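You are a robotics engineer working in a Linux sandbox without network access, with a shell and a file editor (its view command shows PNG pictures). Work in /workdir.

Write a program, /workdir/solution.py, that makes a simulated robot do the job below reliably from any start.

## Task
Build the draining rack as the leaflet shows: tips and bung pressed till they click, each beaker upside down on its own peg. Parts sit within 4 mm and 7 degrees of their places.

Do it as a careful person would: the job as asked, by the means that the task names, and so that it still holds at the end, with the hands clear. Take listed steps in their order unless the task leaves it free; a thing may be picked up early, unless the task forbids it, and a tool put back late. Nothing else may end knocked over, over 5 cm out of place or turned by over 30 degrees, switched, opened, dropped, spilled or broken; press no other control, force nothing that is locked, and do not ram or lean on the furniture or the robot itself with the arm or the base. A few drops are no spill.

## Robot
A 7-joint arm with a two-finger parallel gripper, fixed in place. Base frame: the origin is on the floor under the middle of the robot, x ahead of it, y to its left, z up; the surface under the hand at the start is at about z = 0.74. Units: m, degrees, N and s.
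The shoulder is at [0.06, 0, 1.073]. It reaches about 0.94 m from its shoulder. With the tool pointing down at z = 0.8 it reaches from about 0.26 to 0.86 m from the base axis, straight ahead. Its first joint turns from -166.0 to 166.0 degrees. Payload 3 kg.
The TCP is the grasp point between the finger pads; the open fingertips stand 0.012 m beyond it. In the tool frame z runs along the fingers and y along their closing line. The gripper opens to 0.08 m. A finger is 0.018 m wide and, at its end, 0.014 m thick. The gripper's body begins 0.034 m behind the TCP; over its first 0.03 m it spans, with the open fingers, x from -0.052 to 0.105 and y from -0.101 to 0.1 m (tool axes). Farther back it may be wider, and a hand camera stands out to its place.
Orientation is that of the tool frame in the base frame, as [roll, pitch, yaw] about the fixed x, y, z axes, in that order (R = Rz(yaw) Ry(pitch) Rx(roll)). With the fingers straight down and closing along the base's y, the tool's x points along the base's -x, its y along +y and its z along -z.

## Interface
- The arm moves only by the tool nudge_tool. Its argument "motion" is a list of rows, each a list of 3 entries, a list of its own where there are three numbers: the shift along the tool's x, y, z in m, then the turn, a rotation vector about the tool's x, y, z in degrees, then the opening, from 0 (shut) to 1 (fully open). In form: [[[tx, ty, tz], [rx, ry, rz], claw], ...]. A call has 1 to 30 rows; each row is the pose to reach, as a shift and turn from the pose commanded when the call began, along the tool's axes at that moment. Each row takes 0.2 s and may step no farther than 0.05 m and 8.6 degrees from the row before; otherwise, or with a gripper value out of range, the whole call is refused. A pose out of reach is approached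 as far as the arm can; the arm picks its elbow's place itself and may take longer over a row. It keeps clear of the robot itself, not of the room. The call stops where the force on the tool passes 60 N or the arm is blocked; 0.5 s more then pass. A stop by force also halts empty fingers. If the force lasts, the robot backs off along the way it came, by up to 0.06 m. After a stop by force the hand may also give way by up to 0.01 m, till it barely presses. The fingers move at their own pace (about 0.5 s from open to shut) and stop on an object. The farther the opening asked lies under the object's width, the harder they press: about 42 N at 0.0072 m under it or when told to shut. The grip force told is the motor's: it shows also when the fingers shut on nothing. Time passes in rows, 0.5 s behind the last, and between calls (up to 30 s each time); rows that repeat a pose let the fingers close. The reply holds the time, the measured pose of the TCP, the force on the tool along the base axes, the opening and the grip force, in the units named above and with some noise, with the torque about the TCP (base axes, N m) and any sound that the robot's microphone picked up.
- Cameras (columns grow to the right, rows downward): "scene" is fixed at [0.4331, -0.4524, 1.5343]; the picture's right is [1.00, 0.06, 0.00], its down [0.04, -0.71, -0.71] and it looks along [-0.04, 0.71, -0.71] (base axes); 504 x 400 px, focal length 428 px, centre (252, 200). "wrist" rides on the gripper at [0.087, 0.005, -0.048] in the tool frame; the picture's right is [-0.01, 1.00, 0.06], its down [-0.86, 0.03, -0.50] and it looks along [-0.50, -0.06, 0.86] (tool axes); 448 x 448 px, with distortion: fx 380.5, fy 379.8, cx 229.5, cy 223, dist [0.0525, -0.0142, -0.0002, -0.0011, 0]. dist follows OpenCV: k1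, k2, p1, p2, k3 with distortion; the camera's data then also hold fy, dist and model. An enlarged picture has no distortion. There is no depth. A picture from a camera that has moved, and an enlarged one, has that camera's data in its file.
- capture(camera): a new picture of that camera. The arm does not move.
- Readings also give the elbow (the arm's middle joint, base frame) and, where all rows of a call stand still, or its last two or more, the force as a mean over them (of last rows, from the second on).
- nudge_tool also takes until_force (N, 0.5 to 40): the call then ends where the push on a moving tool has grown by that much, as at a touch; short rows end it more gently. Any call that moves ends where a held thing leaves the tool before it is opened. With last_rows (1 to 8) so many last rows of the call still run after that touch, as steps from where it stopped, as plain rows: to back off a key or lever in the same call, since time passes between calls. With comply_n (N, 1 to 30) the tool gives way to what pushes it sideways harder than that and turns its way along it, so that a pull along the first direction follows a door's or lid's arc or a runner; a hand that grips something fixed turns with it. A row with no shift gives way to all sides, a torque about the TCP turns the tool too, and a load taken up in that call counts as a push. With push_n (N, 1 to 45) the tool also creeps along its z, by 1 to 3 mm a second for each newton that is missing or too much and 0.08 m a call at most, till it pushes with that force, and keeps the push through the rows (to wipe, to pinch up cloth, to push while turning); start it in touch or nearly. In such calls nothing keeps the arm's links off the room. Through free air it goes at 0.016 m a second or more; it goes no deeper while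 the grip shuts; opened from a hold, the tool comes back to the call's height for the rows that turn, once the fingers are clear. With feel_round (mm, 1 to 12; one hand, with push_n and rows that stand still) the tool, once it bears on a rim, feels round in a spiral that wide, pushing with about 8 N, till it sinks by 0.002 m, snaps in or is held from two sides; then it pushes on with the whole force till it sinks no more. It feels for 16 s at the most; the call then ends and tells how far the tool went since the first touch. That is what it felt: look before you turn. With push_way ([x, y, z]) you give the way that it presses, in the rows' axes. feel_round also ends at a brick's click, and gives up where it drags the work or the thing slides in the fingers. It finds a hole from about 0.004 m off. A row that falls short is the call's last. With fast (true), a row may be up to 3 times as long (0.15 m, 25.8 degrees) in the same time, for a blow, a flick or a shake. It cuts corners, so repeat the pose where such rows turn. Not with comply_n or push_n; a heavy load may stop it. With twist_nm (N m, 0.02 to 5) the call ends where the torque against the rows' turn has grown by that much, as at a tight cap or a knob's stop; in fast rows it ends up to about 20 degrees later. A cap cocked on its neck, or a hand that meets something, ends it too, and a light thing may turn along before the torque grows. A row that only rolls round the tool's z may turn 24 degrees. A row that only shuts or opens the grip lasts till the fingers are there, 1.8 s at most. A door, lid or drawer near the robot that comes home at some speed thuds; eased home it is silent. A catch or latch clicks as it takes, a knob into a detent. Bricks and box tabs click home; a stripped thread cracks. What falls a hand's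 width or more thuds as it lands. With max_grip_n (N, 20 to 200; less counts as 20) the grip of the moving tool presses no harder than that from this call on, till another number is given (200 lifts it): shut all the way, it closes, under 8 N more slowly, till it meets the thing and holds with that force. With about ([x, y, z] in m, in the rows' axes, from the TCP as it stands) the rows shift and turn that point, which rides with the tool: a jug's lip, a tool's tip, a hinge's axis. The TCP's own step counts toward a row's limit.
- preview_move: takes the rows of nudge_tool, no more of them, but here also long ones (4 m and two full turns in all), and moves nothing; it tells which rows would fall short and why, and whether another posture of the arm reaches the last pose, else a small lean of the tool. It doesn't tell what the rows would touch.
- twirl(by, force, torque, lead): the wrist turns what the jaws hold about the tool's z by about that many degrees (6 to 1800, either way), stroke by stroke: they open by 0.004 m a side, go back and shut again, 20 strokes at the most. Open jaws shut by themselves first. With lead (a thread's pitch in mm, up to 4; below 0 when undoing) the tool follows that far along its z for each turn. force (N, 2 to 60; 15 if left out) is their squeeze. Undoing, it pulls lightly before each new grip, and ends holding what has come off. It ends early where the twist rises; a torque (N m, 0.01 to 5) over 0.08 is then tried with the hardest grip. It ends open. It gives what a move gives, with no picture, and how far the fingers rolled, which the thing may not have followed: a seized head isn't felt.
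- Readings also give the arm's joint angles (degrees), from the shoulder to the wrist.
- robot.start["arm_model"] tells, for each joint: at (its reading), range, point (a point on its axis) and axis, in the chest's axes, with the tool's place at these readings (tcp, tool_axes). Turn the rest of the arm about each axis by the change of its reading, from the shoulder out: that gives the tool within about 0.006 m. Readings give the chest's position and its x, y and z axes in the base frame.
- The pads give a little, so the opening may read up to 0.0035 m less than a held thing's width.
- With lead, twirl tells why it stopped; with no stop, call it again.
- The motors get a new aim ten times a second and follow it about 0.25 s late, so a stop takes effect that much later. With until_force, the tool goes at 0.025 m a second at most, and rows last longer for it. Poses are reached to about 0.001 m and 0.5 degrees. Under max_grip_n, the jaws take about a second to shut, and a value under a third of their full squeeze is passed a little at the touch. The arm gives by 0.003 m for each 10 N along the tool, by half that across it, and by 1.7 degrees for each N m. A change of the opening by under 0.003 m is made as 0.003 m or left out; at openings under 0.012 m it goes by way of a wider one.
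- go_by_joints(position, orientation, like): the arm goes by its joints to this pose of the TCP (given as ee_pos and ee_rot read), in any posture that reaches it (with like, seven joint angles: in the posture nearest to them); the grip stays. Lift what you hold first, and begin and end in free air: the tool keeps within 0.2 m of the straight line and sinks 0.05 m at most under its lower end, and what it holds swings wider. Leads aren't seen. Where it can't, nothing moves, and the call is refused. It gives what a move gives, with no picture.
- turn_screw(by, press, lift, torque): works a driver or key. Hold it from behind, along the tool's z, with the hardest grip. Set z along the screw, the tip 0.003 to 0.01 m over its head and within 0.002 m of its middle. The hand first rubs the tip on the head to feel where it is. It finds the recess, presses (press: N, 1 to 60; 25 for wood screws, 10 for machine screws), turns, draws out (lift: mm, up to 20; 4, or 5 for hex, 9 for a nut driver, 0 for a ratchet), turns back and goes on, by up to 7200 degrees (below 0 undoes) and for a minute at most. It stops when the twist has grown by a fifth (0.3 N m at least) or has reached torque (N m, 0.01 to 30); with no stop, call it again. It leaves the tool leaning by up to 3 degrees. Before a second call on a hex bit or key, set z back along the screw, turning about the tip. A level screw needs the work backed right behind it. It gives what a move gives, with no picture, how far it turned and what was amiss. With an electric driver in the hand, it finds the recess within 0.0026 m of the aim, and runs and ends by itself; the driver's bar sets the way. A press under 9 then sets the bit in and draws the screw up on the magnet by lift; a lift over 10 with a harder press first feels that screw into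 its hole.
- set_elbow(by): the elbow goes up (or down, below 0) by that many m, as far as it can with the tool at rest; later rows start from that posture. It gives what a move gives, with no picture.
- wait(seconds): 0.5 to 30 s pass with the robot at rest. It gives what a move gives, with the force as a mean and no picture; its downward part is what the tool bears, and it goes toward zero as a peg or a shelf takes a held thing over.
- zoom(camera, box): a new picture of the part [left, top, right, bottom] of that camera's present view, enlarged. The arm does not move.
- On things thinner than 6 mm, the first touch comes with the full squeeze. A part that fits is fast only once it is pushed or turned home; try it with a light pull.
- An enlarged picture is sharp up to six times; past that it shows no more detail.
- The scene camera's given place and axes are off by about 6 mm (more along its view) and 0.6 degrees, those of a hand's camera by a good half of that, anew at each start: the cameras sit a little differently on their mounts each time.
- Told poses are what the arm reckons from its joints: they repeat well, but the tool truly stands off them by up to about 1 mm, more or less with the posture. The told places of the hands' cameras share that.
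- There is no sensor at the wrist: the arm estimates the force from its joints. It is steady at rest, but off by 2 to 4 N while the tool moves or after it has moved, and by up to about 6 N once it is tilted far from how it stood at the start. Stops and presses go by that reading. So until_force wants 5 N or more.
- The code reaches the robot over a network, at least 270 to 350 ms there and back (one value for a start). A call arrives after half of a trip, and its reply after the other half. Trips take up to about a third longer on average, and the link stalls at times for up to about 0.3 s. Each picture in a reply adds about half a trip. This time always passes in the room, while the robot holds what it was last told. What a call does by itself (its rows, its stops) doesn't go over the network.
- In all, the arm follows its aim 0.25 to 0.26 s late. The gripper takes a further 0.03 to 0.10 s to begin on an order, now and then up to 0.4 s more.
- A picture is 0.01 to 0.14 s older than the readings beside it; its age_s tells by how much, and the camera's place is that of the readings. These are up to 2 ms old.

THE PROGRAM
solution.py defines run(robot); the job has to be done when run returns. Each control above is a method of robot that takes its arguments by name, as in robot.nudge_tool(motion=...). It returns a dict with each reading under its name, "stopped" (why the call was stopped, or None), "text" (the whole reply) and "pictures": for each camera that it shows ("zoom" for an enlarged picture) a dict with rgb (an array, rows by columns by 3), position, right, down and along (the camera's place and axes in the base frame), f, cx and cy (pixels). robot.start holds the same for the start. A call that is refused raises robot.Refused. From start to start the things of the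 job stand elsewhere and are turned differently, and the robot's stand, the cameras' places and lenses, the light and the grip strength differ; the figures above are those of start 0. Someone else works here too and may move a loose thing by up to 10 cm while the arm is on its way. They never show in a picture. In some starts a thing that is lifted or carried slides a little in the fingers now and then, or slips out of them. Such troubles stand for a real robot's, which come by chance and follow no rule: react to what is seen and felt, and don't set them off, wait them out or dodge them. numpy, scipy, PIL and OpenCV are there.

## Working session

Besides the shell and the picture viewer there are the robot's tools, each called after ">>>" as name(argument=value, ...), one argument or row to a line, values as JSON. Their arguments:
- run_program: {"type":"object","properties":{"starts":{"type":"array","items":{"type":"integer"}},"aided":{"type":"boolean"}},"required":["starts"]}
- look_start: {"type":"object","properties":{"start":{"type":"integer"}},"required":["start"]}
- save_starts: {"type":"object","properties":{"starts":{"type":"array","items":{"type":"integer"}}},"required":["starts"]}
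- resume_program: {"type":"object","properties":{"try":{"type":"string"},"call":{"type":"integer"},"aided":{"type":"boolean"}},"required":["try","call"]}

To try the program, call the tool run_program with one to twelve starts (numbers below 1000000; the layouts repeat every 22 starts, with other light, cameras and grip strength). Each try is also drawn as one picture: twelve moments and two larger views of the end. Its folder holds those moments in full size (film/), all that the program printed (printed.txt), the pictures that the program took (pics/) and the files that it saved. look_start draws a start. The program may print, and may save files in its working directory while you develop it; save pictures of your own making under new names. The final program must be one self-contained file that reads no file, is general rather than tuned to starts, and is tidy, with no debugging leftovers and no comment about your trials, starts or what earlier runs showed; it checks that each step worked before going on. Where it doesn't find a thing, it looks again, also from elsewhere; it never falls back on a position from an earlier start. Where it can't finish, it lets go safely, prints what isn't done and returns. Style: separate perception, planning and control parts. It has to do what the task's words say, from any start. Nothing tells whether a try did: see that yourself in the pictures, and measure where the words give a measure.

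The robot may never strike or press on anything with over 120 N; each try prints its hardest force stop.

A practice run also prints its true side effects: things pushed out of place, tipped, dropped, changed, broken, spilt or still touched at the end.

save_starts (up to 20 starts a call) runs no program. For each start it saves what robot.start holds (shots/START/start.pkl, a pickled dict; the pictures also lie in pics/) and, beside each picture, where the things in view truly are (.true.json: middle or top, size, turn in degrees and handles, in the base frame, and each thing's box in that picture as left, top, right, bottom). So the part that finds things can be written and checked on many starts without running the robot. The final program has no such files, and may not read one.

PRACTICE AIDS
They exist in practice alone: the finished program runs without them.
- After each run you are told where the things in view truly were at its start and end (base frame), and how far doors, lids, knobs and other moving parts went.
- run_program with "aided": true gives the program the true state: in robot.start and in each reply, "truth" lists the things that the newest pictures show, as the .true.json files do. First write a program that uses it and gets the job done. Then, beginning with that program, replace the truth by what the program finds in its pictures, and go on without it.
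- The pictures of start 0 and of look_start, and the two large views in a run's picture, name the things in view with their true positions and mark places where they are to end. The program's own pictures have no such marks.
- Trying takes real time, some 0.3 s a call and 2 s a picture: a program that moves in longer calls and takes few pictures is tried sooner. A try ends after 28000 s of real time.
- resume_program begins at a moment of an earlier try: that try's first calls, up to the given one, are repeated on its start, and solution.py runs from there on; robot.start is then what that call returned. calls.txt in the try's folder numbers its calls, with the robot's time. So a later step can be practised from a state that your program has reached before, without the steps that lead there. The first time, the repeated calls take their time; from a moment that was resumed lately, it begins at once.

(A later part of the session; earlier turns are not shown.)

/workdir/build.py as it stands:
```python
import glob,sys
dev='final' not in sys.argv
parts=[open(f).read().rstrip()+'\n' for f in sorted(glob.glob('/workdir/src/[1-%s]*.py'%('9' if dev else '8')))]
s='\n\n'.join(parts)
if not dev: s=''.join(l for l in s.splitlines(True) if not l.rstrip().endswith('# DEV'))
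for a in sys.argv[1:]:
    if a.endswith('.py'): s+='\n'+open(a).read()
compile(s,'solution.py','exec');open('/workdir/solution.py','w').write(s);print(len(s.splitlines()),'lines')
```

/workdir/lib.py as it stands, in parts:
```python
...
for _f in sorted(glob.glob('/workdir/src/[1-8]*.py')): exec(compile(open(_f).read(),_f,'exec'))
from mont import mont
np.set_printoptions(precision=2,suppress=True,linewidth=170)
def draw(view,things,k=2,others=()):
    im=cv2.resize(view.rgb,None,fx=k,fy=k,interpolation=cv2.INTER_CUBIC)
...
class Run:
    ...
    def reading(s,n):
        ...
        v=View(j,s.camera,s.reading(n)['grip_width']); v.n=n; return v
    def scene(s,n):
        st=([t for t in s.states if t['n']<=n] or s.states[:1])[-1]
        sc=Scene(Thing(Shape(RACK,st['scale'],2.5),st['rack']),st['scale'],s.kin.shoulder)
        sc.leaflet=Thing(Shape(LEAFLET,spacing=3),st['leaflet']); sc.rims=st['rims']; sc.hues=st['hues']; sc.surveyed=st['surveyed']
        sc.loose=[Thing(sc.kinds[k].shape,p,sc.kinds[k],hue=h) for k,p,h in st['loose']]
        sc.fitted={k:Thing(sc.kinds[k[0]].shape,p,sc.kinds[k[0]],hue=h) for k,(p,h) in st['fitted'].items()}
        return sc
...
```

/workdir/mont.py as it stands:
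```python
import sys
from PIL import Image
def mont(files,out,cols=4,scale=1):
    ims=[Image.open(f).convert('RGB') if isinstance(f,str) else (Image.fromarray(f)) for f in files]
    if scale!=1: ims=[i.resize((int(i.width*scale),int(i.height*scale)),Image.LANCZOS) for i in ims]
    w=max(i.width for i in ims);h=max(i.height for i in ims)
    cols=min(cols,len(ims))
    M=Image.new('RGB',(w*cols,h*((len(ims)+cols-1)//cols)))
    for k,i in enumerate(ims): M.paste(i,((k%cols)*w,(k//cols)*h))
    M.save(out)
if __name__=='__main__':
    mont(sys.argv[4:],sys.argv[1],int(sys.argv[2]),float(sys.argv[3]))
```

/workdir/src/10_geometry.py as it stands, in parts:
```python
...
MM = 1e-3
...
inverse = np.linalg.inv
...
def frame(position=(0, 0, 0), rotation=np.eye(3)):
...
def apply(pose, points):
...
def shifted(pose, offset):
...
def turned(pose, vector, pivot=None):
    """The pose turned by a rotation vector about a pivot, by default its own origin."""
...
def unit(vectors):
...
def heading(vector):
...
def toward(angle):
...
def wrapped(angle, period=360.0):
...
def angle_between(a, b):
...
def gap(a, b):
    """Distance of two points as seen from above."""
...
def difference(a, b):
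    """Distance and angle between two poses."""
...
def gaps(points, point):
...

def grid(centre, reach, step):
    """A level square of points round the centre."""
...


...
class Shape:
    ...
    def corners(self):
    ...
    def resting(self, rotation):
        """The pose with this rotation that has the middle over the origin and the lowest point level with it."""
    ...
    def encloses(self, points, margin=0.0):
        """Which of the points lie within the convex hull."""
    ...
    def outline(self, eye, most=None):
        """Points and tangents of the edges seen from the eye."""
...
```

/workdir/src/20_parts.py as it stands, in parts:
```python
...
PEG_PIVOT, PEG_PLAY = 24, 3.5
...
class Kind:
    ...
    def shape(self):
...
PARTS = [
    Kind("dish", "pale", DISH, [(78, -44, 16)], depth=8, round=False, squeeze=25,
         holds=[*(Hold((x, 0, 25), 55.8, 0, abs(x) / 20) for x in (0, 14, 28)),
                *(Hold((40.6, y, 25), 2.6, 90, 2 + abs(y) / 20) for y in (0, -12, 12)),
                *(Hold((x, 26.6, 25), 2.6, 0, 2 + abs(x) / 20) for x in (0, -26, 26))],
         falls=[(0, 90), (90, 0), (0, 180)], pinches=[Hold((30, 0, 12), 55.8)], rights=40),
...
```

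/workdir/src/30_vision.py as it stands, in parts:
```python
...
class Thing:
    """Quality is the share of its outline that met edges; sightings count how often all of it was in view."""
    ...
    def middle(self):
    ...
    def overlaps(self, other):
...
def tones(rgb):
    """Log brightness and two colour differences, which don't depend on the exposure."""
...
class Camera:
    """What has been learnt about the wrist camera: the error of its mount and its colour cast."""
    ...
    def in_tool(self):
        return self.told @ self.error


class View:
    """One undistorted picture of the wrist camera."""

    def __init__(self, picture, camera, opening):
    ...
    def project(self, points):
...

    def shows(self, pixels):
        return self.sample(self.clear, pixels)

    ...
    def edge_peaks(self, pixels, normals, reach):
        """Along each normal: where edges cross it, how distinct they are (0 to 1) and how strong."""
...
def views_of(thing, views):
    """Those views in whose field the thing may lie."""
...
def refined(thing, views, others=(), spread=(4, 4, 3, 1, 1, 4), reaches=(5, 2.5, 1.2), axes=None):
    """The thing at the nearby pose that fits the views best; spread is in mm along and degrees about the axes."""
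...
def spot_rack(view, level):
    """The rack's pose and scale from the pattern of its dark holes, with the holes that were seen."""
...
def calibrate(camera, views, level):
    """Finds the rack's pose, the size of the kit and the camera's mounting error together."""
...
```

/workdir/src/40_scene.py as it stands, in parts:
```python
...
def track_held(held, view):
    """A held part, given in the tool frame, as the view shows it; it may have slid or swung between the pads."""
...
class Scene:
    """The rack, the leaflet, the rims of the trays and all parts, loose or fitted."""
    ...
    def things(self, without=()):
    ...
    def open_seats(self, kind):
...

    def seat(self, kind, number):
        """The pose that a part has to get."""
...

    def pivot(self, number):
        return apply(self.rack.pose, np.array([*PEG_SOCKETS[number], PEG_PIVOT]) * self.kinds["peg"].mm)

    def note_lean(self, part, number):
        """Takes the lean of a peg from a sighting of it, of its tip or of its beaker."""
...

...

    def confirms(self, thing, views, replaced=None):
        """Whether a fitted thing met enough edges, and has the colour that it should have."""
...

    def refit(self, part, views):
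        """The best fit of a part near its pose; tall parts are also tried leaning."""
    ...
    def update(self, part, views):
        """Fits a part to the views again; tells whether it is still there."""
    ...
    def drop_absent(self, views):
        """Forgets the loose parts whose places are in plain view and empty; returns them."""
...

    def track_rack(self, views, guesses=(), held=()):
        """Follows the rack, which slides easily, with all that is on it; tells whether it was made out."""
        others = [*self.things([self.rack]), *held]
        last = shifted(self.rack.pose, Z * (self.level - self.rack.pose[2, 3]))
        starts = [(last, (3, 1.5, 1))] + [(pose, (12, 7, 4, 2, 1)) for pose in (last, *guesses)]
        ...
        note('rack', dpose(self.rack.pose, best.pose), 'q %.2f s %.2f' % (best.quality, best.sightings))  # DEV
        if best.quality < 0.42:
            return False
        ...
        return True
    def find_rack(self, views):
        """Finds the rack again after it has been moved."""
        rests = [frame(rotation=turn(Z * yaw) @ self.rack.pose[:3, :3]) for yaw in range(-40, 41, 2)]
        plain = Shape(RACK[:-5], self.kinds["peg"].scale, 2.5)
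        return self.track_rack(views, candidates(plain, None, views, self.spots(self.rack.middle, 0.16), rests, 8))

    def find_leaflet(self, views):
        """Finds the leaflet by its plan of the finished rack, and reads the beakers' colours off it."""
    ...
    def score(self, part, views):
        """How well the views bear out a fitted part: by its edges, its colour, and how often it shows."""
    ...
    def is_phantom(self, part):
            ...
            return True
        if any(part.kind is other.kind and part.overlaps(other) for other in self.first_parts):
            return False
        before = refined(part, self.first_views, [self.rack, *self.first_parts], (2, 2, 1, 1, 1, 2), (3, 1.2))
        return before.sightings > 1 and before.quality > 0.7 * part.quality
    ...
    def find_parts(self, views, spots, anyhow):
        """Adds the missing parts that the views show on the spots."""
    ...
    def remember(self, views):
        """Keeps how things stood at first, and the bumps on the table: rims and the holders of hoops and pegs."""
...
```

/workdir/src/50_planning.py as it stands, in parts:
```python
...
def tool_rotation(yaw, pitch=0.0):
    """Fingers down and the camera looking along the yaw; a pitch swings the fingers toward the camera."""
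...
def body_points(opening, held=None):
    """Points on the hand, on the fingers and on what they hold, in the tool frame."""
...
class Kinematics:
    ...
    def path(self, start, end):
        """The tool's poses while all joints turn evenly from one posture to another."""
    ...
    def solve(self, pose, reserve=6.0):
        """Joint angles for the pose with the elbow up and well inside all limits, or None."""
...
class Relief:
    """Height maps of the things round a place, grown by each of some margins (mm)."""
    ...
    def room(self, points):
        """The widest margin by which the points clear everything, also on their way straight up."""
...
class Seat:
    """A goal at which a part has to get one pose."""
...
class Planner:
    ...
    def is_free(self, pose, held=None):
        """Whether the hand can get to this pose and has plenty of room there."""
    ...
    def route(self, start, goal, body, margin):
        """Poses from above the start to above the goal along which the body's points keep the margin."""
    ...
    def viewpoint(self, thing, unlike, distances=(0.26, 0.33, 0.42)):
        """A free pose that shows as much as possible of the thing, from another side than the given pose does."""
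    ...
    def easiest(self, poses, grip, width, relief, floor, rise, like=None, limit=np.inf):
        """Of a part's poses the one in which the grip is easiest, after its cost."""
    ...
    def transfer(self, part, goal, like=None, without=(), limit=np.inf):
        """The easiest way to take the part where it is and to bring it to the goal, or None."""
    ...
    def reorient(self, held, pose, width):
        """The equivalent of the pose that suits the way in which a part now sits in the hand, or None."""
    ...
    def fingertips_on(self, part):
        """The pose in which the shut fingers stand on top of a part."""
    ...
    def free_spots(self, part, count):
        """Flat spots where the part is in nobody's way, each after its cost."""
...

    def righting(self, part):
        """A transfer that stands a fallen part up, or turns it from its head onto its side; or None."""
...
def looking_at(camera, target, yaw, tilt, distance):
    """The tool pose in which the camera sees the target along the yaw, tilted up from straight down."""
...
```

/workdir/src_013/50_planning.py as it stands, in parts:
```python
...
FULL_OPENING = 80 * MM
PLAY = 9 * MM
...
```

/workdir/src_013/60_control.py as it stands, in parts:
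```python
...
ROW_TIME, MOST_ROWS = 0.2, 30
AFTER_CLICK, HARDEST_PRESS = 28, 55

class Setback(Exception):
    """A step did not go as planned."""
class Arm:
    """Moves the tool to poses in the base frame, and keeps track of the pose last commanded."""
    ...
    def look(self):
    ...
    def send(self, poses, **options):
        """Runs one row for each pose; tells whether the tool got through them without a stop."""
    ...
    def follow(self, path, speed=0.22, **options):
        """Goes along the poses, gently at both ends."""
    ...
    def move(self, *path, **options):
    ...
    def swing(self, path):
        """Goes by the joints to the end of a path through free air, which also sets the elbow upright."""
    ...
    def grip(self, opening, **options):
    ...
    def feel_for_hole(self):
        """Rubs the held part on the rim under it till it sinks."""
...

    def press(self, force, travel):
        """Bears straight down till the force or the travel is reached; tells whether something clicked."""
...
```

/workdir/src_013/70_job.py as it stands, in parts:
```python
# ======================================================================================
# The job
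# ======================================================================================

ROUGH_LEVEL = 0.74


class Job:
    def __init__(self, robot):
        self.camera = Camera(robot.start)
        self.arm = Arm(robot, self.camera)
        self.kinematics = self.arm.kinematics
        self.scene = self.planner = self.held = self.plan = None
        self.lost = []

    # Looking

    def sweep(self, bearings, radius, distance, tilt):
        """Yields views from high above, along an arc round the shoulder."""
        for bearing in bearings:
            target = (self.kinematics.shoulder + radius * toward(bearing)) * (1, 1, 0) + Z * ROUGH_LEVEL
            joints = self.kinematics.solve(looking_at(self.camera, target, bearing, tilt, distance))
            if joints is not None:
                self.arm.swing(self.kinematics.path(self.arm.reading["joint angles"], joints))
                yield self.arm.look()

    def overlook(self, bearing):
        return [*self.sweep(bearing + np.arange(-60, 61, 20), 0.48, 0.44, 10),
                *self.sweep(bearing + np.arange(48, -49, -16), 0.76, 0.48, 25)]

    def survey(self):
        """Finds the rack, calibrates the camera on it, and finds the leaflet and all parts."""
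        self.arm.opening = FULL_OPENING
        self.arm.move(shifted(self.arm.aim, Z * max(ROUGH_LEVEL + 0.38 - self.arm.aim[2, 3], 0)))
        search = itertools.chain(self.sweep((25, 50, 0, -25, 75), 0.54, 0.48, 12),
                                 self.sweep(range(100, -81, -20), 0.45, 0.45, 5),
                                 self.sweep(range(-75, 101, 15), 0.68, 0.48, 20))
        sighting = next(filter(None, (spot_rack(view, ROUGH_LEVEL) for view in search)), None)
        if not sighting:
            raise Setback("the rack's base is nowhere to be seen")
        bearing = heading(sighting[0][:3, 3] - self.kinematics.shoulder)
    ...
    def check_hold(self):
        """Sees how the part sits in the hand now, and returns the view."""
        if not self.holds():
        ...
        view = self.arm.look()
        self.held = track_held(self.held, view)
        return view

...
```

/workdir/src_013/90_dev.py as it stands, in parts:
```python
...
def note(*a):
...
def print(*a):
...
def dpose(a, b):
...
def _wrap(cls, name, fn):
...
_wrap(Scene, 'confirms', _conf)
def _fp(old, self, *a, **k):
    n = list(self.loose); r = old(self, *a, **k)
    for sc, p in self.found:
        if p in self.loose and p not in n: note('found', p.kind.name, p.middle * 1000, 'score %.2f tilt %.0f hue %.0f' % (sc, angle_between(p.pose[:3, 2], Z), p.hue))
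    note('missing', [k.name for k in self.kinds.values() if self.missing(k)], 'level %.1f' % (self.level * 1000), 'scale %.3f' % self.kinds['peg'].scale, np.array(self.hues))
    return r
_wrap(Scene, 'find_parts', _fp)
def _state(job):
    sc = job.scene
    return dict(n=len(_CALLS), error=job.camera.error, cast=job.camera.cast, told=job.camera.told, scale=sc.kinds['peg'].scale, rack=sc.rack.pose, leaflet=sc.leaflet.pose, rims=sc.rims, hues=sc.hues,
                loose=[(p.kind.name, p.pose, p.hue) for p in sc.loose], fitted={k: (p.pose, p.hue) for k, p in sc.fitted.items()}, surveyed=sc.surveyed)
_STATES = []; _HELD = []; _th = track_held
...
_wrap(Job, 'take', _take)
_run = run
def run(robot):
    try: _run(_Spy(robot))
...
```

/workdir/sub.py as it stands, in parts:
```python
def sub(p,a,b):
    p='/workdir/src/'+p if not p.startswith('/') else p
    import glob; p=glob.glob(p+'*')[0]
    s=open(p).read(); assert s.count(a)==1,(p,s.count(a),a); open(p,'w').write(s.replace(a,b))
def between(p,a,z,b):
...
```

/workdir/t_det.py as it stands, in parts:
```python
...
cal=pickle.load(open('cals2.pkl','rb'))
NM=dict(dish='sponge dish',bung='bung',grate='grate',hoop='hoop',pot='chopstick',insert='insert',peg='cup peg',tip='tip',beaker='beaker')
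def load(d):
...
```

```bash
cd /workdir && cat > /tmp/e2.py <<'EOF'
import sys; sys.path.insert(0,'/workdir')
from sub import *
sub('60','AFTER_CLICK, HARDEST_PRESS = 28, 55','LIGHT_PRESS, FIRM_PRESS, HARD_PRESS = 14, 28, 54')
between('60','    def press(',None,'''    def press(self, force, travel, home=np.inf):
        """Bears straight down till the force or the travel is reached; tells whether something clicked.

        After a click, or once the tool has sunk as far as home, it presses no more than firmly.
        """
        rest, clicked = self.pose, self.clicked
        for _ in range(14):
            felt, moved = np.array(self.reading["force"]), (self.pose - rest)[:3, 3]
            missing = (min(force, FIRM_PRESS) if clicked or -moved[2] > home else force) - felt[2]
            if missing < 4 or -moved[2] > travel:
                break
            relief = (0.1 * MM * felt - moved) * (1, 1, 0)
            goal = shifted(self.aim, relief - Z * min(0.35 * missing, 6 if felt[2] < 20 else 4) * MM)
            through = self.send([between(self.aim, goal, share) for share in (1 / 3, 2 / 3, 1)])
            clicked |= self.clicked
            if not through:
                break
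            self.aim = goal
        self.follow([frame(self.pose[:3, 3], self.aim[:3, :3])], speed=0.05)
        return clicked or self.clicked
''')
open('/workdir/src/70_job.py','w').write('''# ======================================================================================
# The job
# ======================================================================================

ROUGH_LEVEL = 0.74
ATTEMPTS = 7


class Job:
    def __init__(self, robot):
        self.camera = Camera(robot.start)
        self.arm = Arm(robot, self.camera)
        self.kinematics = self.arm.kinematics
        self.scene = self.planner = self.held = self.plan = None
        self.lost = []

    # Moving

    def travel(self, goal):
        """Goes to the goal over everything in the way."""
        body = body_points(max(self.arm.opening, self.arm.width), self.held)
        by_joints = not self.held and abs(self.arm.reading["joint angles"][2]) > 10 and self.planner.is_free(goal)
        legs = self.planner.route(self.arm.aim, goal, body, 55 if by_joints else 20)
        if legs is None:
            raise Setback("there is no free way for the arm")
        if by_joints and legs:
            if difference(self.arm.aim, legs[0][0])[0] > MM:
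                self.arm.move(legs[0][0])
            for leg in legs:
                self.arm.swing(leg)
            if difference(self.arm.aim, goal)[0] > MM:
                self.arm.move(goal)
        else:
            self.arm.move(*itertools.chain(*legs), goal)

    # Looking

    def sweep(self, bearings, radius, distance, tilt):
        """Yields views from high above, along an arc round the shoulder."""
        for bearing in bearings:
            target = (self.kinematics.shoulder + radius * toward(bearing)) * (1, 1, 0) + Z * ROUGH_LEVEL
            joints = self.kinematics.solve(looking_at(self.camera, target, bearing, tilt, distance))
            if joints is not None:
                self.arm.swing(self.kinematics.path(self.arm.reading["joint angles"], joints))
                yield self.arm.look()

    def overlook(self, bearing):
        return [*self.sweep(bearing + np.arange(-60, 61, 20), 0.48, 0.44, 10),
                *self.sweep(bearing + np.arange(48, -49, -16), 0.76, 0.48, 25)]

    def look_round(self, place, sides=(-75, 0, 75), nearest=0.36):
        """Views of a place from several sides."""
        views, bearing = [], heading(place - self.scene.shoulder)
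        target = np.r_[place[:2], self.scene.level + 0.03]
        for yaw in sides:
            poses = (looking_at(self.camera, target, bearing + share * yaw, tilt, distance) for share, distance, tilt
                     in itertools.product((1, 0.6), np.arange(nearest, 0.55, 0.05), (26, 18, 34)))
            pose = next((pose for pose in poses if self.planner.is_free(pose, self.held)), None)
            if pose is not None:
                self.travel(pose)
                views.append(self.arm.look())
        return views

    def look_from_side(self, part, unlike):
        side = self.planner.viewpoint(part, unlike)
        if side is None:
            return []
        self.travel(side)
        return [self.arm.look()]

    def survey(self):
        """Finds the rack, calibrates the camera on it, and finds the leaflet and all parts."""
        self.arm.opening = FULL_OPENING
        self.arm.move(shifted(self.arm.aim, Z * max(ROUGH_LEVEL + 0.38 - self.arm.aim[2, 3], 0)))
        search = itertools.chain(self.sweep((25, 50, 0, -25, 75), 0.54, 0.48, 12),
                                 self.sweep(range(100, -81, -20), 0.45, 0.45, 5),
                                 self.sweep(range(-75, 101, 15), 0.68, 0.48, 20))
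        sighting = next(filter(None, (spot_rack(view, ROUGH_LEVEL) for view in search)), None)
        if not sighting:
            raise Setback("the rack's base is nowhere to be seen")
        bearing = heading(sighting[0][:3, 3] - self.kinematics.shoulder)
        views = self.overlook(bearing)
        self.camera.learn_cast(views)
        self.take_bearings(views, [])
        close = []
        for yaw, tilt, distance in (-85, 35, 0.3), (0, 42, 0.32), (0, 0, 0.28), (85, 35, 0.3), (170, 25, 0.3):
            pose = looking_at(self.camera, self.scene.rack.middle, bearing + yaw, tilt, distance)
            if self.planner.is_free(pose):
                self.travel(pose)
                close.append(self.arm.look())
        self.take_bearings(views, close)
        self.search(views + close)
        self.scene.remember(views)

    def take_bearings(self, views, close):
        found = calibrate(self.camera, views + close, ROUGH_LEVEL)
        if not found or found[0].quality < 0.45:
            raise Setback("the rack's base can't be made out")
        self.scene = Scene(*found, self.kinematics.shoulder)
        self.planner = Planner(self.kinematics, self.camera, self.scene)
        self.scene.find_leaflet(views)
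        if not self.scene.leaflet:
            raise Setback("the leaflet is nowhere to be seen")

    def search(self, views):
        """Finds the missing parts all over the table; a find counts once it has been seen from other sides, too."""
        scene, checked = self.scene, []
        known, spots = scene.loose, scene.spots(scene.rack.middle, 0.65)
        for _ in range(4):
            scene.loose = list(known)
            scene.find_parts(views, spots, anyhow=bool(scene.first_views))
            places = hubs([part.middle for part in scene.loose[len(known):]], checked, 0.18)
            if not places:
                break
            views = views + [view for place in places for view in self.look_round(place, (-75, 75))]
            checked += places

    def search_everywhere(self):
        scene = self.scene
        bearing = heading(scene.rack.middle - scene.shoulder)
        self.travel(looking_at(self.camera, scene.rack.middle, bearing, 10, 0.48))
        self.arm.grip(FULL_OPENING)
        views = self.overlook(bearing)
        scene.track_rack(views) or scene.find_rack(views)
        scene.drop_absent(views)
        self.search(views)

    def search_near(self, place):
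        """Looks round a place for whatever parts are missing."""
        scene, views = self.scene, self.look_round(place, (-120, -40, 40, 120), 0.3)
        scene.track_rack(views)
        self.lost += scene.drop_absent(views)
        scene.find_parts(views, scene.spots(place, 0.15), anyhow=True)

    def find_lost(self):
        while self.lost:
            place = self.lost.pop().middle
            if self.scene.missing():
                self.search_near(place)

    def find_rack(self):
        if not self.scene.find_rack(self.look_round(self.scene.rack.middle), self.held):
            raise Setback("the rack's base can't be made out")

    def check_still_there(self, part, views):
        there = self.scene.update(part, views)
        absent = self.scene.drop_absent(views[-1:])
        if not there and part in self.scene.loose:
            self.scene.loose.remove(part)
            absent.append(part)
        if absent:
            self.lost += absent
            raise Setback(f"the {absent[0].kind.name} is no longer where it was")

    def inspect(self, part):
        views = [self.arm.look(), *self.look_from_side(part, self.arm.aim)]
        if gap(part.middle, self.scene.rack.middle) < 0.18:
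            self.scene.track_rack(views)
        self.check_still_there(part, views)

    # Handling

    def take(self, plan):
        """Has a close look at the part, grips it and lifts it."""
        arm, part = self.arm, plan.part

        def above():
            tool = part.pose @ plan.grip
            return shifted(tool, Z * (part.corners[:, 2].max() + 0.045 - tool[2, 3]))

        views = self.look_from_side(part, above())
        if part.fallen:
            views += self.look_from_side(part, arm.aim)
        arm.opening = plan.width + PLAY
        self.travel(above())
        views.append(arm.look())
        self.check_still_there(part, views)
        plan = self.planner.transfer(part, plan.goal, like=arm.aim)
        if not plan:
            raise Setback(f"there is no room to grip the {part.kind.name}")
        arm.opening, tool = plan.width + PLAY, part.pose @ plan.grip
        if difference(arm.aim, above())[1] > 3 or difference(arm.aim, above())[0] > 5 * MM:
            self.travel(above())
        arm.move(above(), shifted(above(), -Z * 0.025), speed=0.08)
        arm.move(tool, speed=0.025, until_force=8)
        views.append(arm.look())
        self.check_still_there(part, views)
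        arm.grip(0, max_grip_n=part.kind.squeeze)
        self.scene.loose.remove(part)
        if not -4.5 * MM < arm.width - plan.width < 2.5 * MM:
            self.lost.append(part)
            if arm.width < 1 * MM and part.fallen:
                self.scene.phantoms.append(part)
            arm.grip(max(arm.width, plan.width) + PLAY)
            raise Setback(f"the fingers didn't get hold of the {part.kind.name}")
        held = inverse(arm.pose) @ part.pose
        held = turned(held, np.degrees(np.cross(held[:3, :3] @ plan.grip[:3, 1], Y)), 0 * Z)
        self.held, self.plan = replace(part, pose=shifted(held, -Y * (held @ plan.grip)[1, 3])), plan
        arm.move(shifted(arm.aim, Z * 0.03), speed=0.06)
        self.check_hold()

    def holds(self):
        return self.arm.width > max(self.plan.width - 5.5 * MM, 0.4 * MM)

    def check_hold(self):
        """Sees how the part sits in the hand now, and returns the view."""
        view = self.arm.look()
        if not self.holds():
            raise Setback(f"the {self.held.kind.name} has slipped out of the fingers")
        self.held = track_held(self.held, view)
        return view

    def bring_over_seat(self, number):
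        """Holds the part just over its seat, by sight; returns the tool's pose for when it is home."""
        arm, scene, kind = self.arm, self.scene, self.held.kind
        clearance = Z * (kind.depth * kind.mm + 0.015)
        spin, slant, just_found = None, None, False
        for _ in range(6):
            if slant is None or angle_between(slant, self.held.pose[:3, 2]) > 3:
                end = self.planner.reorient(self.held, scene.seat(kind, number), self.plan.width)
                if end is None:
                    raise Setback(f"the {kind.name} can't be fitted as it sits in the hand")
                spin, slant = inverse(scene.seat(kind, number)) @ end, self.held.pose[:3, 2]
            self.travel(shifted(scene.seat(kind, number) @ spin @ inverse(self.held.pose), clearance))
            view = self.check_hold()
            if not (scene.track_rack([view], held=self.held) or just_found):
                self.find_rack()
                slant, just_found = None, True
                continue
            if kind.name == "tip":
                scene.track_peg(number, view, self.held)
            home = scene.seat(kind, number) @ spin @ inverse(self.held.pose)
            distance, angle = difference(shifted(home, clearance), arm.aim)
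            if distance < 4 * MM and angle < 3:
                return home
        raise Setback(f"the {kind.name} can't be lined up with its seat")

    def insert(self, number):
        """Lowers the held part into its seat and presses it home; tells whether it clicked."""
        arm, kind = self.arm, self.held.kind
        depth = kind.depth * kind.mm
        for attempt in range(4):
            home = self.bring_over_seat(number)
            rim = home[2, 3] + depth - 2.5 * MM
            arm.move(shifted(home, Z * (depth + 8 * MM)), speed=0.06)
            arm.follow([shifted(home, -Z * 7 * MM)], speed=0.025, until_force=7)
            note('touch', dpose(home, arm.pose))  # DEV
            if self.holds() and arm.pose[2, 3] > rim and (attempt or not kind.clicks):
                arm.feel_for_hole()
                note('felt', dpose(home, arm.pose))  # DEV
            short, clicked = arm.pose[2, 3] - home[2, 3], arm.clicked
            if self.holds() and (kind.clicks or arm.pose[2, 3] < rim) and (kind.pressed or short > 2 * MM):
                force = LIGHT_PRESS if not kind.pressed else FIRM_PRESS if self.plan.part.fallen else HARD_PRESS
                clicked = arm.press(force, short + 4 * MM, np.inf if kind.clicks else short - 0.5 * MM)
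                note('pressed', dpose(home, arm.pose), clicked)  # DEV
            if clicked or arm.pose[2, 3] < rim:
                return clicked
            arm.move(shifted(arm.pose, Z * 0.015), speed=0.04)
            self.check_hold()
        raise Setback(f"the {kind.name} doesn't go into its seat")

    def press_from_above(self, part):
        """Presses on a part in its seat with the shut fingers; tells whether it clicked."""
        arm, tool = self.arm, self.planner.fingertips_on(part)
        arm.grip(0)
        self.travel(shifted(tool, Z * 0.015))
        arm.follow([shifted(tool, -Z * 0.016)], speed=0.025, until_force=7)
        clicked = arm.press(HARD_PRESS, part.kind.depth * part.kind.mm)
        part.pose = shifted(part.pose, Z * (arm.pose - tool)[2, 3])
        arm.move(shifted(arm.aim, Z * 0.04), speed=0.08)
        arm.grip(0.03)
        return clicked

    def let_go(self):
        """Opens the fingers and lifts the hand clear; returns the part where it was left."""
        arm, part = self.arm, self.held.moved(self.arm.pose)
        arm.grip(self.plan.width + PLAY)
        self.held = None
        self.scene.loose.append(part)
        arm.move(shifted(arm.aim, Z * max(part.corners[:, 2].max() + 0.05 - arm.aim[2, 3], 0.03)), speed=0.08)
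        return part

    def set_down(self, pose):
        """Puts the held part on the table, or back in its holder, and sees how it has come to rest."""
        for _ in range(3):
            self.travel(shifted(pose @ inverse(self.held.pose), Z * 0.025))
            self.check_hold()
            if difference(shifted(pose @ inverse(self.held.pose), Z * 0.025), self.arm.aim)[0] < 2 * MM:
                break
        self.arm.follow([shifted(pose @ inverse(self.held.pose), Z * rise) for rise in (0.02, -0.012)],
                        speed=0.025, until_force=6)
        part = self.let_go()
        if self.plan.part.fallen or part.tilt > 15:
            self.scene.loose.remove(part)
            self.lost.append(part)
            self.find_lost()
        else:
            self.inspect(part)

    def free_hand(self):
        """Lifts the hand off whatever it is at, and puts back what it still holds."""
        arm = self.arm
        if self.held and not self.holds():
            self.lost.append(self.held.moved(arm.pose))
            self.held = None
            arm.grip(self.plan.width + PLAY)
        arm.move(shifted(arm.aim, Z * 0.04), speed=0.06)
        if self.held:
            self.check_hold()
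            self.set_down(self.planner.way_back(self.held, self.plan))

    # The steps

    def choose(self, kind):
        """The next part of a kind, the number of its seat and the plan for it, which is None if there is no room."""
        pairs = self.scene.pairs(kind)
        best = (*pairs[0], None)
        for part, number in pairs:
            limit = best[2].cost - 0.3 if best[2] else np.inf
            if plan := self.planner.transfer(part, Seat(self.scene.seat(kind, number)), limit=limit):
                best = part, number, plan
        return best

    def prepare(self, kind):
        """Makes room and stands up what has fallen; returns the number of the next seat and the plan for it."""
        for moves in itertools.count():
            if kind in self.scene.missing():
                self.search_everywhere()
            if kind in self.scene.missing():
                raise Setback(f"a {kind.name} is nowhere to be seen")
            part, number, plan = self.choose(kind)
            goal, cost = Seat(self.scene.seat(kind, number)), plan.cost if plan else np.inf
            detour = moves < 5 and self.planner.detour(part, goal, cost)
            if detour:
                self.take(detour)
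                self.set_down(self.plan.end)
            elif plan:
                return number, plan
            else:
                self.scene.loose.remove(part)
                self.lost.append(part)
                raise Setback(f"there is no room to grip the {kind.name}")

    def fit_next(self, kind):
        """Fits one more part of a kind, and sees that it sits."""
        scene, clicked = self.scene, False
        part, number = scene.entered(kind)
        if not part:
            number, plan = self.prepare(kind)
            self.take(plan)
            clicked = self.insert(number)
            part = self.let_go()
        self.inspect(part)
        if kind.pressed and scene.entered(kind)[0] is part and (kind.clicks > clicked or not scene.sits(part, number)):
            note('TOP PRESS', np.array(scene.misfit(part, number)) * (1000, 1000, 1), clicked)  # DEV
            clicked |= self.press_from_above(part)
            self.inspect(part)
        note('SEATED', kind.name, number, scene.sits(part, number), 'q %.2f' % part.quality, np.array(scene.misfit(part, number)) * (1000, 1000, 1), 'tilt %.1f' % part.tilt)  # DEV
        if not (clicked or scene.sits(part, number)):
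            raise Setback(f"the {kind.name} doesn't sit right")
        scene.accept(part, number)

    def persist(self, kind):
        """Fits one more part of a kind, recovering from setbacks."""
        for attempt in range(ATTEMPTS):
            try:
                if attempt:
                    self.free_hand()
                self.find_lost()
                return self.fit_next(kind)
            except Setback as setback:
                print(f"Setback at the {kind.name}: {setback}")
        raise Setback(f"the {kind.name} can't be fitted")

    def build(self):
        """Takes the leaflet's steps in their order, looks the rack over, and makes good what has come off."""
        self.survey()
        scene = self.scene
        for _ in range(3):
            for kind in scene.kinds.values():
                while scene.open_seats(kind):
                    self.persist(kind)
            self.lost += scene.review(self.look_round(scene.rack.middle))
            if not any(map(scene.open_seats, scene.kinds.values())):
                break

    def withdraw(self):
        """Leaves the work with an empty hand; what can't be put back is let go where it touches down."""
        try:
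            self.free_hand()
        except Setback:
            if self.held:
                self.arm.follow([shifted(self.arm.aim, Z * (self.scene.level - self.arm.aim[2, 3]))],
                                speed=0.025, until_force=6)
                self.arm.grip(self.plan.width + PLAY)
        self.arm.follow([shifted(self.arm.aim, Z * max(ROUGH_LEVEL + 0.3 - self.arm.aim[2, 3], 0))], speed=0.08)

    def undone(self):
        if not self.scene:
            return [kind.name for kind in PARTS]
        return [f"{kind.name} {number + 1} of {len(kind.seats)}"
                for kind in self.scene.kinds.values() for number in self.scene.open_seats(kind)]


def run(robot):
    job = Job(robot)
    try:
        job.build()
    except (Setback, robot.Refused) as reason:
        print(f"Stopping: {reason}")
        job.withdraw()
    print("Not done: " + ", ".join(job.undone()) if job.undone() else "The rack is built.")
''')
sub('10','''def grid(centre, reach, step):''','''def hubs(points, known, reach):
    """Further places such that each point is within reach of one of them, or of a known one."""
    left = [point for point in points if all(gap(point, place) > reach for place in known)]
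    if not left:
        return []
    options = [(a + b) / 2 for a, b in itertools.combinations_with_replacement(left, 2)]
    place = max(options, key=lambda place: sum(2 - (d / reach) ** 2 for d in gaps(left, place) if d < reach))
    return [place, *hubs(left, [place], reach)]


def grid(centre, reach, step):''')
sub('30','''        return self.told @ self.error

''','''        return self.told @ self.error

    def learn_cast(self, views):
        self.cast = np.median([np.median(tones(view.rgb[view.clear][::7]), axis=0)[1:] for view in views], axis=0)

''')
between('40','    def note_lean(','    def confirms(','''    def lean(self, part, number):
        """How a peg leans, as a rotation vector, by a sighting of it, of its tip or of its beaker."""
        axis = part.pose[:3, 2] if part.kind.name == "beaker" else unit(part.top - self.pivot(number))
        lean = np.degrees(np.cross(Z, axis))
        return unit(lean) * min(np.linalg.norm(lean), PEG_PLAY)

    def set_lean(self, number, lean):
        self.leans[number] = lean
        for (_, place), part in self.fitted.items():
            if part.kind.wobbles and place == number:
                part.pose = self.seat(part.kind, number)

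    def misfit(self, part, number):
        """How far a part is beside and above its seat, and by how many degrees it is tilted or turned."""
        error = inverse(self.seat(part.kind, number, self.lean(part, number))) @ part.pose
        x, y, z = apply(error, part.shape.middle) - part.shape.middle
        twist = 0 if part.kind.round else wrapped(heading(error[:3, 0]), 180)
        return np.hypot(x, y), z, np.hypot(angle_between(error[:3, 2], Z), twist)

    def sits(self, part, number):
        beside, above, angle = self.misfit(part, number)
        return np.hypot(beside, above) < 3.5 * MM and angle < 6 and (above < 2 * MM or not part.kind.pressed)

    def pairs(self, kind):
        """The loose parts of a kind that may go next, each with the number of an open seat."""
        seats = self.open_seats(kind)
        parts = sorted((part for part in self.loose if part.kind is kind),
                       key=lambda part: gap(part.middle, self.rack.middle))
        if kind.name == "beaker":
            errors = [[wrapped(part.hue - self.hues[number]) ** 2 for part in parts] for number in seats]
            pairs = [(parts[column], seats[row]) for row, column in zip(*linear_sum_assignment(errors))]
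        else:
            pairs = list(itertools.product(parts, seats))
        on_rack = [part for part in parts if self.rack.shape.encloses(
            apply(inverse(self.rack.pose), [(*part.middle[:2], self.level + 8 * MM)]))]
        urgent = (on_rack + [part for part in parts if part.fallen])[:1]
        return [(part, number) for part, number in pairs if (part in urgent if urgent else number == seats[0])]

    def entered(self, kind):
        """A loose part that sits in its seat or only wants pressing home, with the seat's number; or two Nones."""
        for part, number in self.pairs(kind) if kind not in self.missing() else ():
            beside, above, angle = self.misfit(part, number)
            on_its_way = kind.pressed and beside < 3.5 * MM and angle < 8 and abs(above) < kind.depth * kind.mm
            if on_its_way or self.sits(part, number):
                return part, number
        return None, None

    def accept(self, part, number):
        """Counts a part as fitted."""
        if part.kind.wobbles:
            self.set_lean(number, self.lean(part, number))
        if part.kind.pressed:
            part.pose = self.seat(part.kind, number)
        self.loose.remove(part)
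        self.fitted[part.kind.name, number] = part

    def review(self, views):
        """Takes back the fitted parts that are in view and don't sit any more; returns those that are gone."""
        self.track_rack(views) or self.find_rack(views)
        gone = []
        for (name, number), part in list(self.fitted.items()):
            fresh = self.refit(part, views)
            note('review', name, number, 'q %.2f s %.2f' % (fresh.quality, fresh.sightings), np.array(self.misfit(fresh, number)) * (1000, 1000, 1))  # DEV
            if fresh.sightings > 1 and not (self.confirms(fresh, views, part) and self.sits(fresh, number)):
                gone.append(self.fitted.pop((name, number)))
        return gone

''')
between('40','    def seat(','    def pivot(','''    def seat(self, kind, number, lean=None):
        """The pose that a part has to get; on a peg, that goes by the peg's lean."""
        seat = self.rack.pose @ frame(np.array(kind.seats[number]) * kind.mm)
        return turned(seat, self.leans[number] if lean is None else lean, self.pivot(number)) if kind.wobbles else seat

''')
between('40','    def track_rack(','        last = shifted','''    def track_peg(self, number, view):
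        peg = refined(self.fitted["peg", number], [view], self.things(), (0.3, 0.3, 0.2, 1.5, 1.5, 0.01), (5, 2.5, 1.5),
                      frame(self.pivot(number)))
        note('peg', self.leans[number], self.lean(peg, number), 'q %.2f' % peg.quality)  # DEV
        self.set_lean(number, self.lean(peg, number))

    def track_rack(self, views, guesses=()):
        """Follows the rack, which slides easily, with all that is on it; tells whether it was made out."""
        others = self.things([self.rack])
''')
sub('40','if best.quality < 0.42:','if best.quality < 0.42 or best.sightings < 0.06:')
# the held part is masked out of the views by the view itself
sub('70','self.look_round(self.scene.rack.middle), self.held):','[view.without(self.held) for view in self.look_round(self.scene.rack.middle)]):')
sub('70','scene.track_rack([view], held=self.held)','scene.track_rack([view])')
sub('70','scene.track_peg(number, view, self.held)','scene.track_peg(number, view)')
sub('70','''and returns the view."""''','''and returns the view past it."""''')
sub('70','''        self.held = track_held(self.held, view)
        return view''','''        self.held = track_held(self.held, view)
        return view.without(self.held)''')
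sub('30','''    def shows(self, pixels):''','''    def without(self, held):
        """Masks what the fingers hold, given in the tool frame; returns the view."""
        mask = np.uint8(self.clear)
        for quad in self.project(apply(self.tool @ held.pose, held.shape.quads)):
            cv2.fillConvexPoly(mask, np.int32(quad.clip(-9999, 9999)), 0)
        self.clear = cv2.erode(mask, np.ones((3, 3))) > 0
        return self

    def shows(self, pixels):''')
between('90','def _fp(','def _state','''def _fp(old, self, *a, **k):
    r = old(self, *a, **k)
    note('missing', [k.name for k in self.missing()], 'level %.1f' % (self.level * 1000), 'scale %.3f' % self.kinds['peg'].scale, np.array(self.hues))
    return r
_wrap(Scene, 'find_parts', _fp)
''')
sub('90','surveyed=sc.surveyed)',"bumps=sc.bumps, leans=sc.leans.copy(), first=[(p.kind.name, p.pose, p.hue) for p in sc.first_parts], first_views=[v.n for v in sc.first_views])")
sub('90','''_run = run
''','''def _look(old, self):
    v = old(self); v.n = len(_CALLS); return v
_wrap(Arm, 'look', _look)
def _mark(name):
    def f(old, self, *a, **k):
        _STATES.append(_state(self)); note(name.upper(), *[x * 1000 for x in a if isinstance(x, np.ndarray) and x.size == 3])
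        return old(self, *a, **k)
    _wrap(Job, name, f)
for _n in 'search_near', 'search_everywhere', 'choose': _mark(_n)
_run = run
''')
sub('/workdir/lib.py',"; sc.surveyed=st['surveyed']\n","""
        mk=lambda l:[Thing(sc.kinds[k].shape,p,sc.kinds[k],hue=h) for k,p,h in l]
        sc.first_parts=mk(st.get('first',s.states[0]['loose'])); sc.bumps=st.get('bumps',st['rims']+Z*.003); sc.leans=st.get('leans',sc.leans)
        if views: sc.first_views=[s.view(m) for m in st['first_views']]
""")
sub('/workdir/lib.py',"def scene(s,n):","def scene(s,n,views=False):")
sub('/workdir/lib.py',"from mont import mont\n","from mont import mont\ndef note(*a): print('   ',*a)\n")
EOF
python3 /tmp/e2.py && python3 build.py && python3 - <<'EOF'
import pickle
D=pickle.load(open('/workdir/runs/013_start1/dev.pkl','rb'))
c=[c for c in D['calls'] if c[0]=='capture'][30]
print({k:(v if k not in('truth','text') else '...') for k,v in c[2].items()}); print(c[2]['truth'][:2])
EOF
```

```text
1992 lines
{'stopped': None, 'text': '...', 'taken': '', 'truth': '...'}
[{'name': 'rack base', 'centre': [0.468, 0.45, 0.753], 'size': [0.308, 0.173, 0.031], 'yaw': -49.0, 'tilt': 0, 'foot_top_z': [0.738, 0.768]}, {'name': 'plate hoop', 'centre': [0.569, 0.239, 0.786], 'size': [0.012, 0.06, 0.088], 'yaw': -39.0, 'tilt': 5, 'foot_top_z': [0.741, 0.83]}]
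```

```bash
cd /workdir && cat > /tmp/e3.py <<'EOF'
import sys; sys.path.insert(0,'/workdir')
from sub import *
sub('50','''    def righting(self, part):''','''    def way_back(self, held, plan):
        """Where a held part can be put down: where it was taken, or else just as it hangs on a free spot."""
        pose = self.reorient(held, plan.part.pose, plan.width)
        for _, spot in self.free_spots(plan.part, 3):
            if pose is None:
                poses = np.array([shifted(held.shape.resting(tool_rotation(yaw) @ held.pose[:3, :3]), spot)
                                  for yaw in range(0, 360, 15)])
                there = Relief(self.scene.things(), 0, spot)
                pose = self.easiest(poses, inverse(held.pose), plan.width, there, self.scene.level, 0.1)[1]
        return plan.part.pose if pose is None else pose

    def righting(self, part):''')
between('40','''        if any(part.kind is other.kind and part.overlaps(other) for other in self.first_parts):''','''        before =''','''        at_first = [other for other in self.first_parts if other.kind is part.kind]
        if len(at_first) < len(part.kind.seats) or any(map(part.overlaps, at_first)):
            return False
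''')
sub('40','''after it has been moved."""
''','''after it has been moved."""
        if self.track_rack(views):
            return True
''')
sub('40','self.track_rack(views) or self.find_rack(views)','self.find_rack(views)')
sub('70','scene.track_rack(views) or scene.find_rack(views)','scene.find_rack(views)')
sub('70','''        self.search(views + close)
''','''        for anyhow in False, True:
            self.search(views + close, anyhow)
''')
sub('70','def search(self, views):','def search(self, views, anyhow):')
sub('70','anyhow=bool(scene.first_views))','anyhow)')
sub('70','        self.search(views)\n','        self.search(views, anyhow=True)\n')
between('70','    def search_near(','    def find_rack(','''    def search_near(self, place):
        """Looks round a place for whatever parts are missing."""
        scene, views = self.scene, self.look_round(place, (-120, -40, 40, 120), 0.3)
        scene.track_rack(views)
        reach = max([0.15] + [gap(part.middle, place) + 0.05 for part in scene.drop_absent(views)])
        scene.find_parts(views, scene.spots(place, reach), anyhow=True)

    def find_lost(self):
        """Looks for what has gone astray: near where it was last, and then everywhere."""
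        places, self.lost = hubs([part.middle for part in self.lost], [], 0.05), []
        for place in places:
            if self.scene.missing():
                self.search_near(place)
        if places and self.scene.missing():
            self.search_everywhere()

''')
EOF
python3 /tmp/e3.py && python3 build.py && cat > t_sur.py <<'EOF'
from lib import *
import lib
lib.note=lambda *a:None
for d in sys.argv[1:]:
    r=Run(d); last=r.states[0]['n'] if r.states else 99
    views=[r.view(n) for n in r.shots if n<=last][1:]; cam=r.camera; cam.learn_cast(views)
    t=time.time()
    sc=Scene(*calibrate(cam,views,0.74),r.kin.shoulder); sc.find_leaflet(views[:14]); t1=time.time(); sc.find_parts(views,sc.spots(sc.rack.middle,.65),False)
    print(d,'%.0f+%.0f s'%(t1-t,time.time()-t1),[k.name for k in sc.missing()],len(hubs([p.middle for p in sc.loose],[],.18)))
    print('  ',*['%s %.2f/%.0f/%.2f'%(k,min(sc.score(p,views) for p in sc.loose if p.kind.name==k),max(p.tilt for p in sc.loose if p.kind.name==k),max(f for n,f in sc.flips if n==k)) for k in sc.kinds])
EOF
(python3 t_sur.py 013_start1 013_start2 013_start3 012_start4 > /tmp/a.txt 2>&1 & python3 t_sur.py 013_start5 013_start7 013_start8 012_start6 > /tmp/b.txt 2>&1; wait; cat /tmp/a.txt /tmp/b.txt)
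```

```text
2010 lines
013_start1 6+35 s [] 3
   dish 0.55/1/0.80 bung 0.74/1/0.78 grate 0.68/0/0.19 hoop 0.44/5/0.74 pot 0.51/5/0.80 insert 0.63/0/0.31 peg 0.42/5/0.99 tip 0.74/2/0.81 beaker 0.67/1/0.72
013_start2 5+28 s [] 2
   dish 0.69/1/0.75 bung 0.83/1/0.77 grate 0.80/0/0.19 hoop 0.50/5/0.75 pot 0.66/0/0.76 insert 0.72/0/0.21 peg 0.48/0/0.65 tip 0.83/2/0.83 beaker 0.77/0/0.61
013_start3 5+33 s [] 3
   dish 0.63/2/0.92 bung 0.71/0/0.80 grate 0.72/1/0.22 hoop 0.41/6/0.73 pot 0.50/4/0.67 insert 0.68/0/0.32 peg 0.53/0/0.67 tip 0.72/3/0.82 beaker 0.62/1/0.68
012_start4 5+33 s [] 3
   dish 0.71/1/0.87 bung 0.73/2/0.78 grate 0.77/0/0.19 hoop 0.43/6/0.76 pot 0.56/0/0.70 insert 0.60/0/0.30 peg 0.51/1/0.69 tip 0.76/1/0.81 beaker 0.74/1/0.60
013_start5 5+30 s [] 3
   dish 0.57/1/0.92 bung 0.67/0/0.75 grate 0.67/0/0.14 hoop 0.36/5/0.74 pot 0.44/1/0.73 insert 0.65/0/0.30 peg 0.47/0/0.70 tip 0.71/8/0.78 beaker 0.64/1/0.64
013_start7 5+30 s [] 3
   dish 0.68/0/0.88 bung 0.81/1/0.79 grate 0.79/1/0.21 hoop 0.50/4/0.75 pot 0.61/0/0.78 insert 0.64/0/0.26 peg 0.51/1/0.69 tip 0.79/2/0.83 beaker 0.74/1/0.63
013_start8 5+32 s [] 2
   dish 0.66/1/0.95 bung 0.75/0/0.77 grate 0.78/1/0.20 hoop 0.54/169/1.16 pot 0.40/7/0.79 insert 0.74/11/0.26 peg 0.53/1/0.66 tip 0.71/8/0.80 beaker 0.68/1/0.69
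012_start6 5+28 s [] 2
   dish 0.63/1/0.85 bung 0.81/0/0.79 grate 0.72/1/0.25 hoop 0.40/5/0.75 pot 0.48/1/0.69 insert 0.66/0/0.19 peg 0.49/1/0.64 tip 0.71/4/0.82 beaker 0.68/1/0.53
```

```bash
cd /workdir && grep "found peg" runs/013_start1/dev.txt; sed 's/^lib.note.*//' t_sur.py > /tmp/t2.py; cp /tmp/t2.py t_sur2.py; python3 t_sur2.py 013_start1 | grep "peg \["; python3 - <<'EOF'
import pickle,numpy as np
D=pickle.load(open('/workdir/runs/013_start1/dev.pkl','rb'))
s=set()
for c in D['calls'][:41]:
    for t in c[2].get('truth',[]):
        if 'peg' in t['name'] and 'tip' not in t['name']: s.add((t['name'],tuple(t['centre']),t['tilt']))
print(s)
EOF
```

```text
 43 found peg [747.6 170.7 788.8] score 0.53 tilt 1 hue 100
 43 found peg [673.5 258.6 788.9] score 0.41 tilt 1 hue 68
 43 found peg [646.5 284.4 788.8] score 0.54 tilt 0 hue 70
 43 found peg [718.  222.4 789.1] score 0.47 tilt 0 hue 81
    found peg [646.52 284.46 788.95] score 0.54>0.54 tilt 0 flip 0.64
    found peg [747.57 170.79 788.86] score 0.54>0.54 tilt 1 flip 0.64
    found peg [717.92 222.39 789.27] score 0.47>0.50 tilt 0 flip 0.67
    found peg [669.93 489.03 780.15] score 0.43>0.42 tilt 5 flip 0.99
{('cup peg', (0.748, 0.17, 0.789), 0), ('cup peg', (0.647, 0.284, 0.789), 0), ('cup peg', (0.674, 0.258, 0.79), 0), ('cup peg', (0.718, 0.222, 0.79), 0)}
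```

```bash
cd /workdir && cat > t_feat.py <<'EOF'
from lib import *
import lib
lib.note=lambda *a:None
NM=dict(dish='sponge dish',bung='bung',grate='grate',hoop='hoop',pot='chopstick',insert='insert',peg='cup peg',tip='tip',beaker='beaker')
def feats(p,views,others):
    F=[];W=[];C=[];per=[]
    for v in views_of(p,views):
        pts,px,nr,sc=outline(p.shape,v,inverse(v.pose)@p.pose,others)
        if len(pts)<5: continue
        pl,di,st=v.edge_peaks(px,nr,3); w=np.maximum(.24*sc,.8)
        f=(di*np.exp(-.5*(pl/w[:,None])**2)).max(1)
        B=nr.T@nr/len(nr)+.1*np.eye(2); h=np.einsum('ij,jk,ik->i',nr,inverse(B),nr); h/=h.mean()
        # continuation: the same outline slid along each point's tangent by the size of the part
        tg=nr[:,::-1]*(1,-1); L=np.ptp(px@tg.T,axis=0)[:,None]*1.0+6; c=[]
        for s in (1,-1):
            pl,di,st=v.edge_peaks(px+s*L*tg,nr,4); c.append((di*np.exp(-.5*(pl/2.5)**2)).max(1))
        F.append(f);W.append(h);C.append(np.maximum(*c))
    F,W,C=map(np.concatenate,(F,W,C))
    return F.mean(),(F*W).mean(),(F*W**2).sum()/(W**2).sum(),(F*W*(1-.7*C)).mean()
for d in sys.argv[1:]:
    r=Run(d); last=r.states[0]['n'] if r.states else 99
    views=[r.view(n) for n in r.shots if n<=last][1:]; cam=r.camera; cam.learn_cast(views)
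    T={(t['name'],tuple(t['centre'])) for c in r.calls[:last] for t in c[2].get('truth',[])}
    sc=Scene(*calibrate(cam,views,0.74),r.kin.shoulder); sc.find_leaflet(views[:14]); sc.find_parts(views,sc.spots(sc.rack.middle,.65),False)
    true=lambda p:any(NM[p.kind.name] in n and np.linalg.norm(p.middle-c)<.008 for n,c in T)
    good=[p for p in sc.loose if true(p)]; row=[]
    for name in ('dish','hoop','pot','peg'):
        A=[(s,p) for p,s in sc.found if p.kind.name==name and s>.15]; tr=[];fa=[]
        for s,p in sorted(A,key=lambda e:-e[0]):
            if true(p) and not any(p.overlaps(q) for q,_ in tr): tr.append((p,np.array(feats(p,views,[sc.rack,sc.leaflet]))*s/p.quality))
            elif not true(p) and not any(map(p.overlaps,good)): fa.append(np.array(feats(p,views,[sc.rack,sc.leaflet]))*s/p.quality)
        row.append('%s %s>%s'%(name,np.int32(100*np.min([f for _,f in tr],0)),np.int32(100*np.max(fa+[np.zeros(4)],0))))
    print(d[4:],*row)
EOF
(python3 t_feat.py 013_start1 013_start2 013_start3 012_start4 > /tmp/a.txt 2>&1 & python3 t_feat.py 013_start5 013_start7 013_start8 012_start6 > /tmp/b.txt 2>&1; wait; cat /tmp/a.txt /tmp/b.txt)
```

```text
start1 dish [55 55 56 48]>[35 35 35 27] hoop [43 44 45 34]>[22 22 20 18] pot [46 46 47 41]>[19 18 17 15] peg [41 42 43 35]>[41 35 30 27]
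start2 dish [69 69 69 60]>[32 32 31 25] hoop [49 51 51 41]>[28 24 20 20] pot [66 66 67 61]>[19 19 19 16] peg [47 47 49 40]>[21 22 23 17]
start3 dish [62 63 63 52]>[41 41 41 33] hoop [40 42 42 33]>[22 21 20 16] pot [45 46 46 40]>[0 0 0 0] peg [52 51 49 40]>[36 33 37 27]
start4 dish [71 70 70 61]>[43 46 48 23] hoop [43 44 42 38]>[32 31 28 18] pot [55 56 57 50]>[20 20 20 17] peg [48 47 47 38]>[23 24 25 19]
start5 dish [56 56 56 49]>[24 25 25 19] hoop [36 38 38 31]>[35 30 21 25] pot [43 44 46 38]>[16 16 16 13] peg [46 49 52 41]>[23 20 19 14]
start7 dish [67 68 69 54]>[44 42 40 25] hoop [48 50 51 39]>[28 25 20 21] pot [61 61 61 54]>[23 21 20 17] peg [48 46 45 39]>[32 28 26 17]
start8 dish [67 67 67 56]>[37 39 43 23] hoop [50 51 50 41]>[52 41 23 22] pot [39 40 41 36]>[24 24 24 16] peg [52 50 49 42]>[27 24 24 20]
start6 dish [62 62 61 55]>[34 35 35 21] hoop [39 41 40 34]>[26 23 17 21] pot [46 46 47 39]>[25 24 24 19] peg [48 46 44 37]>[18 20 24 16]
```

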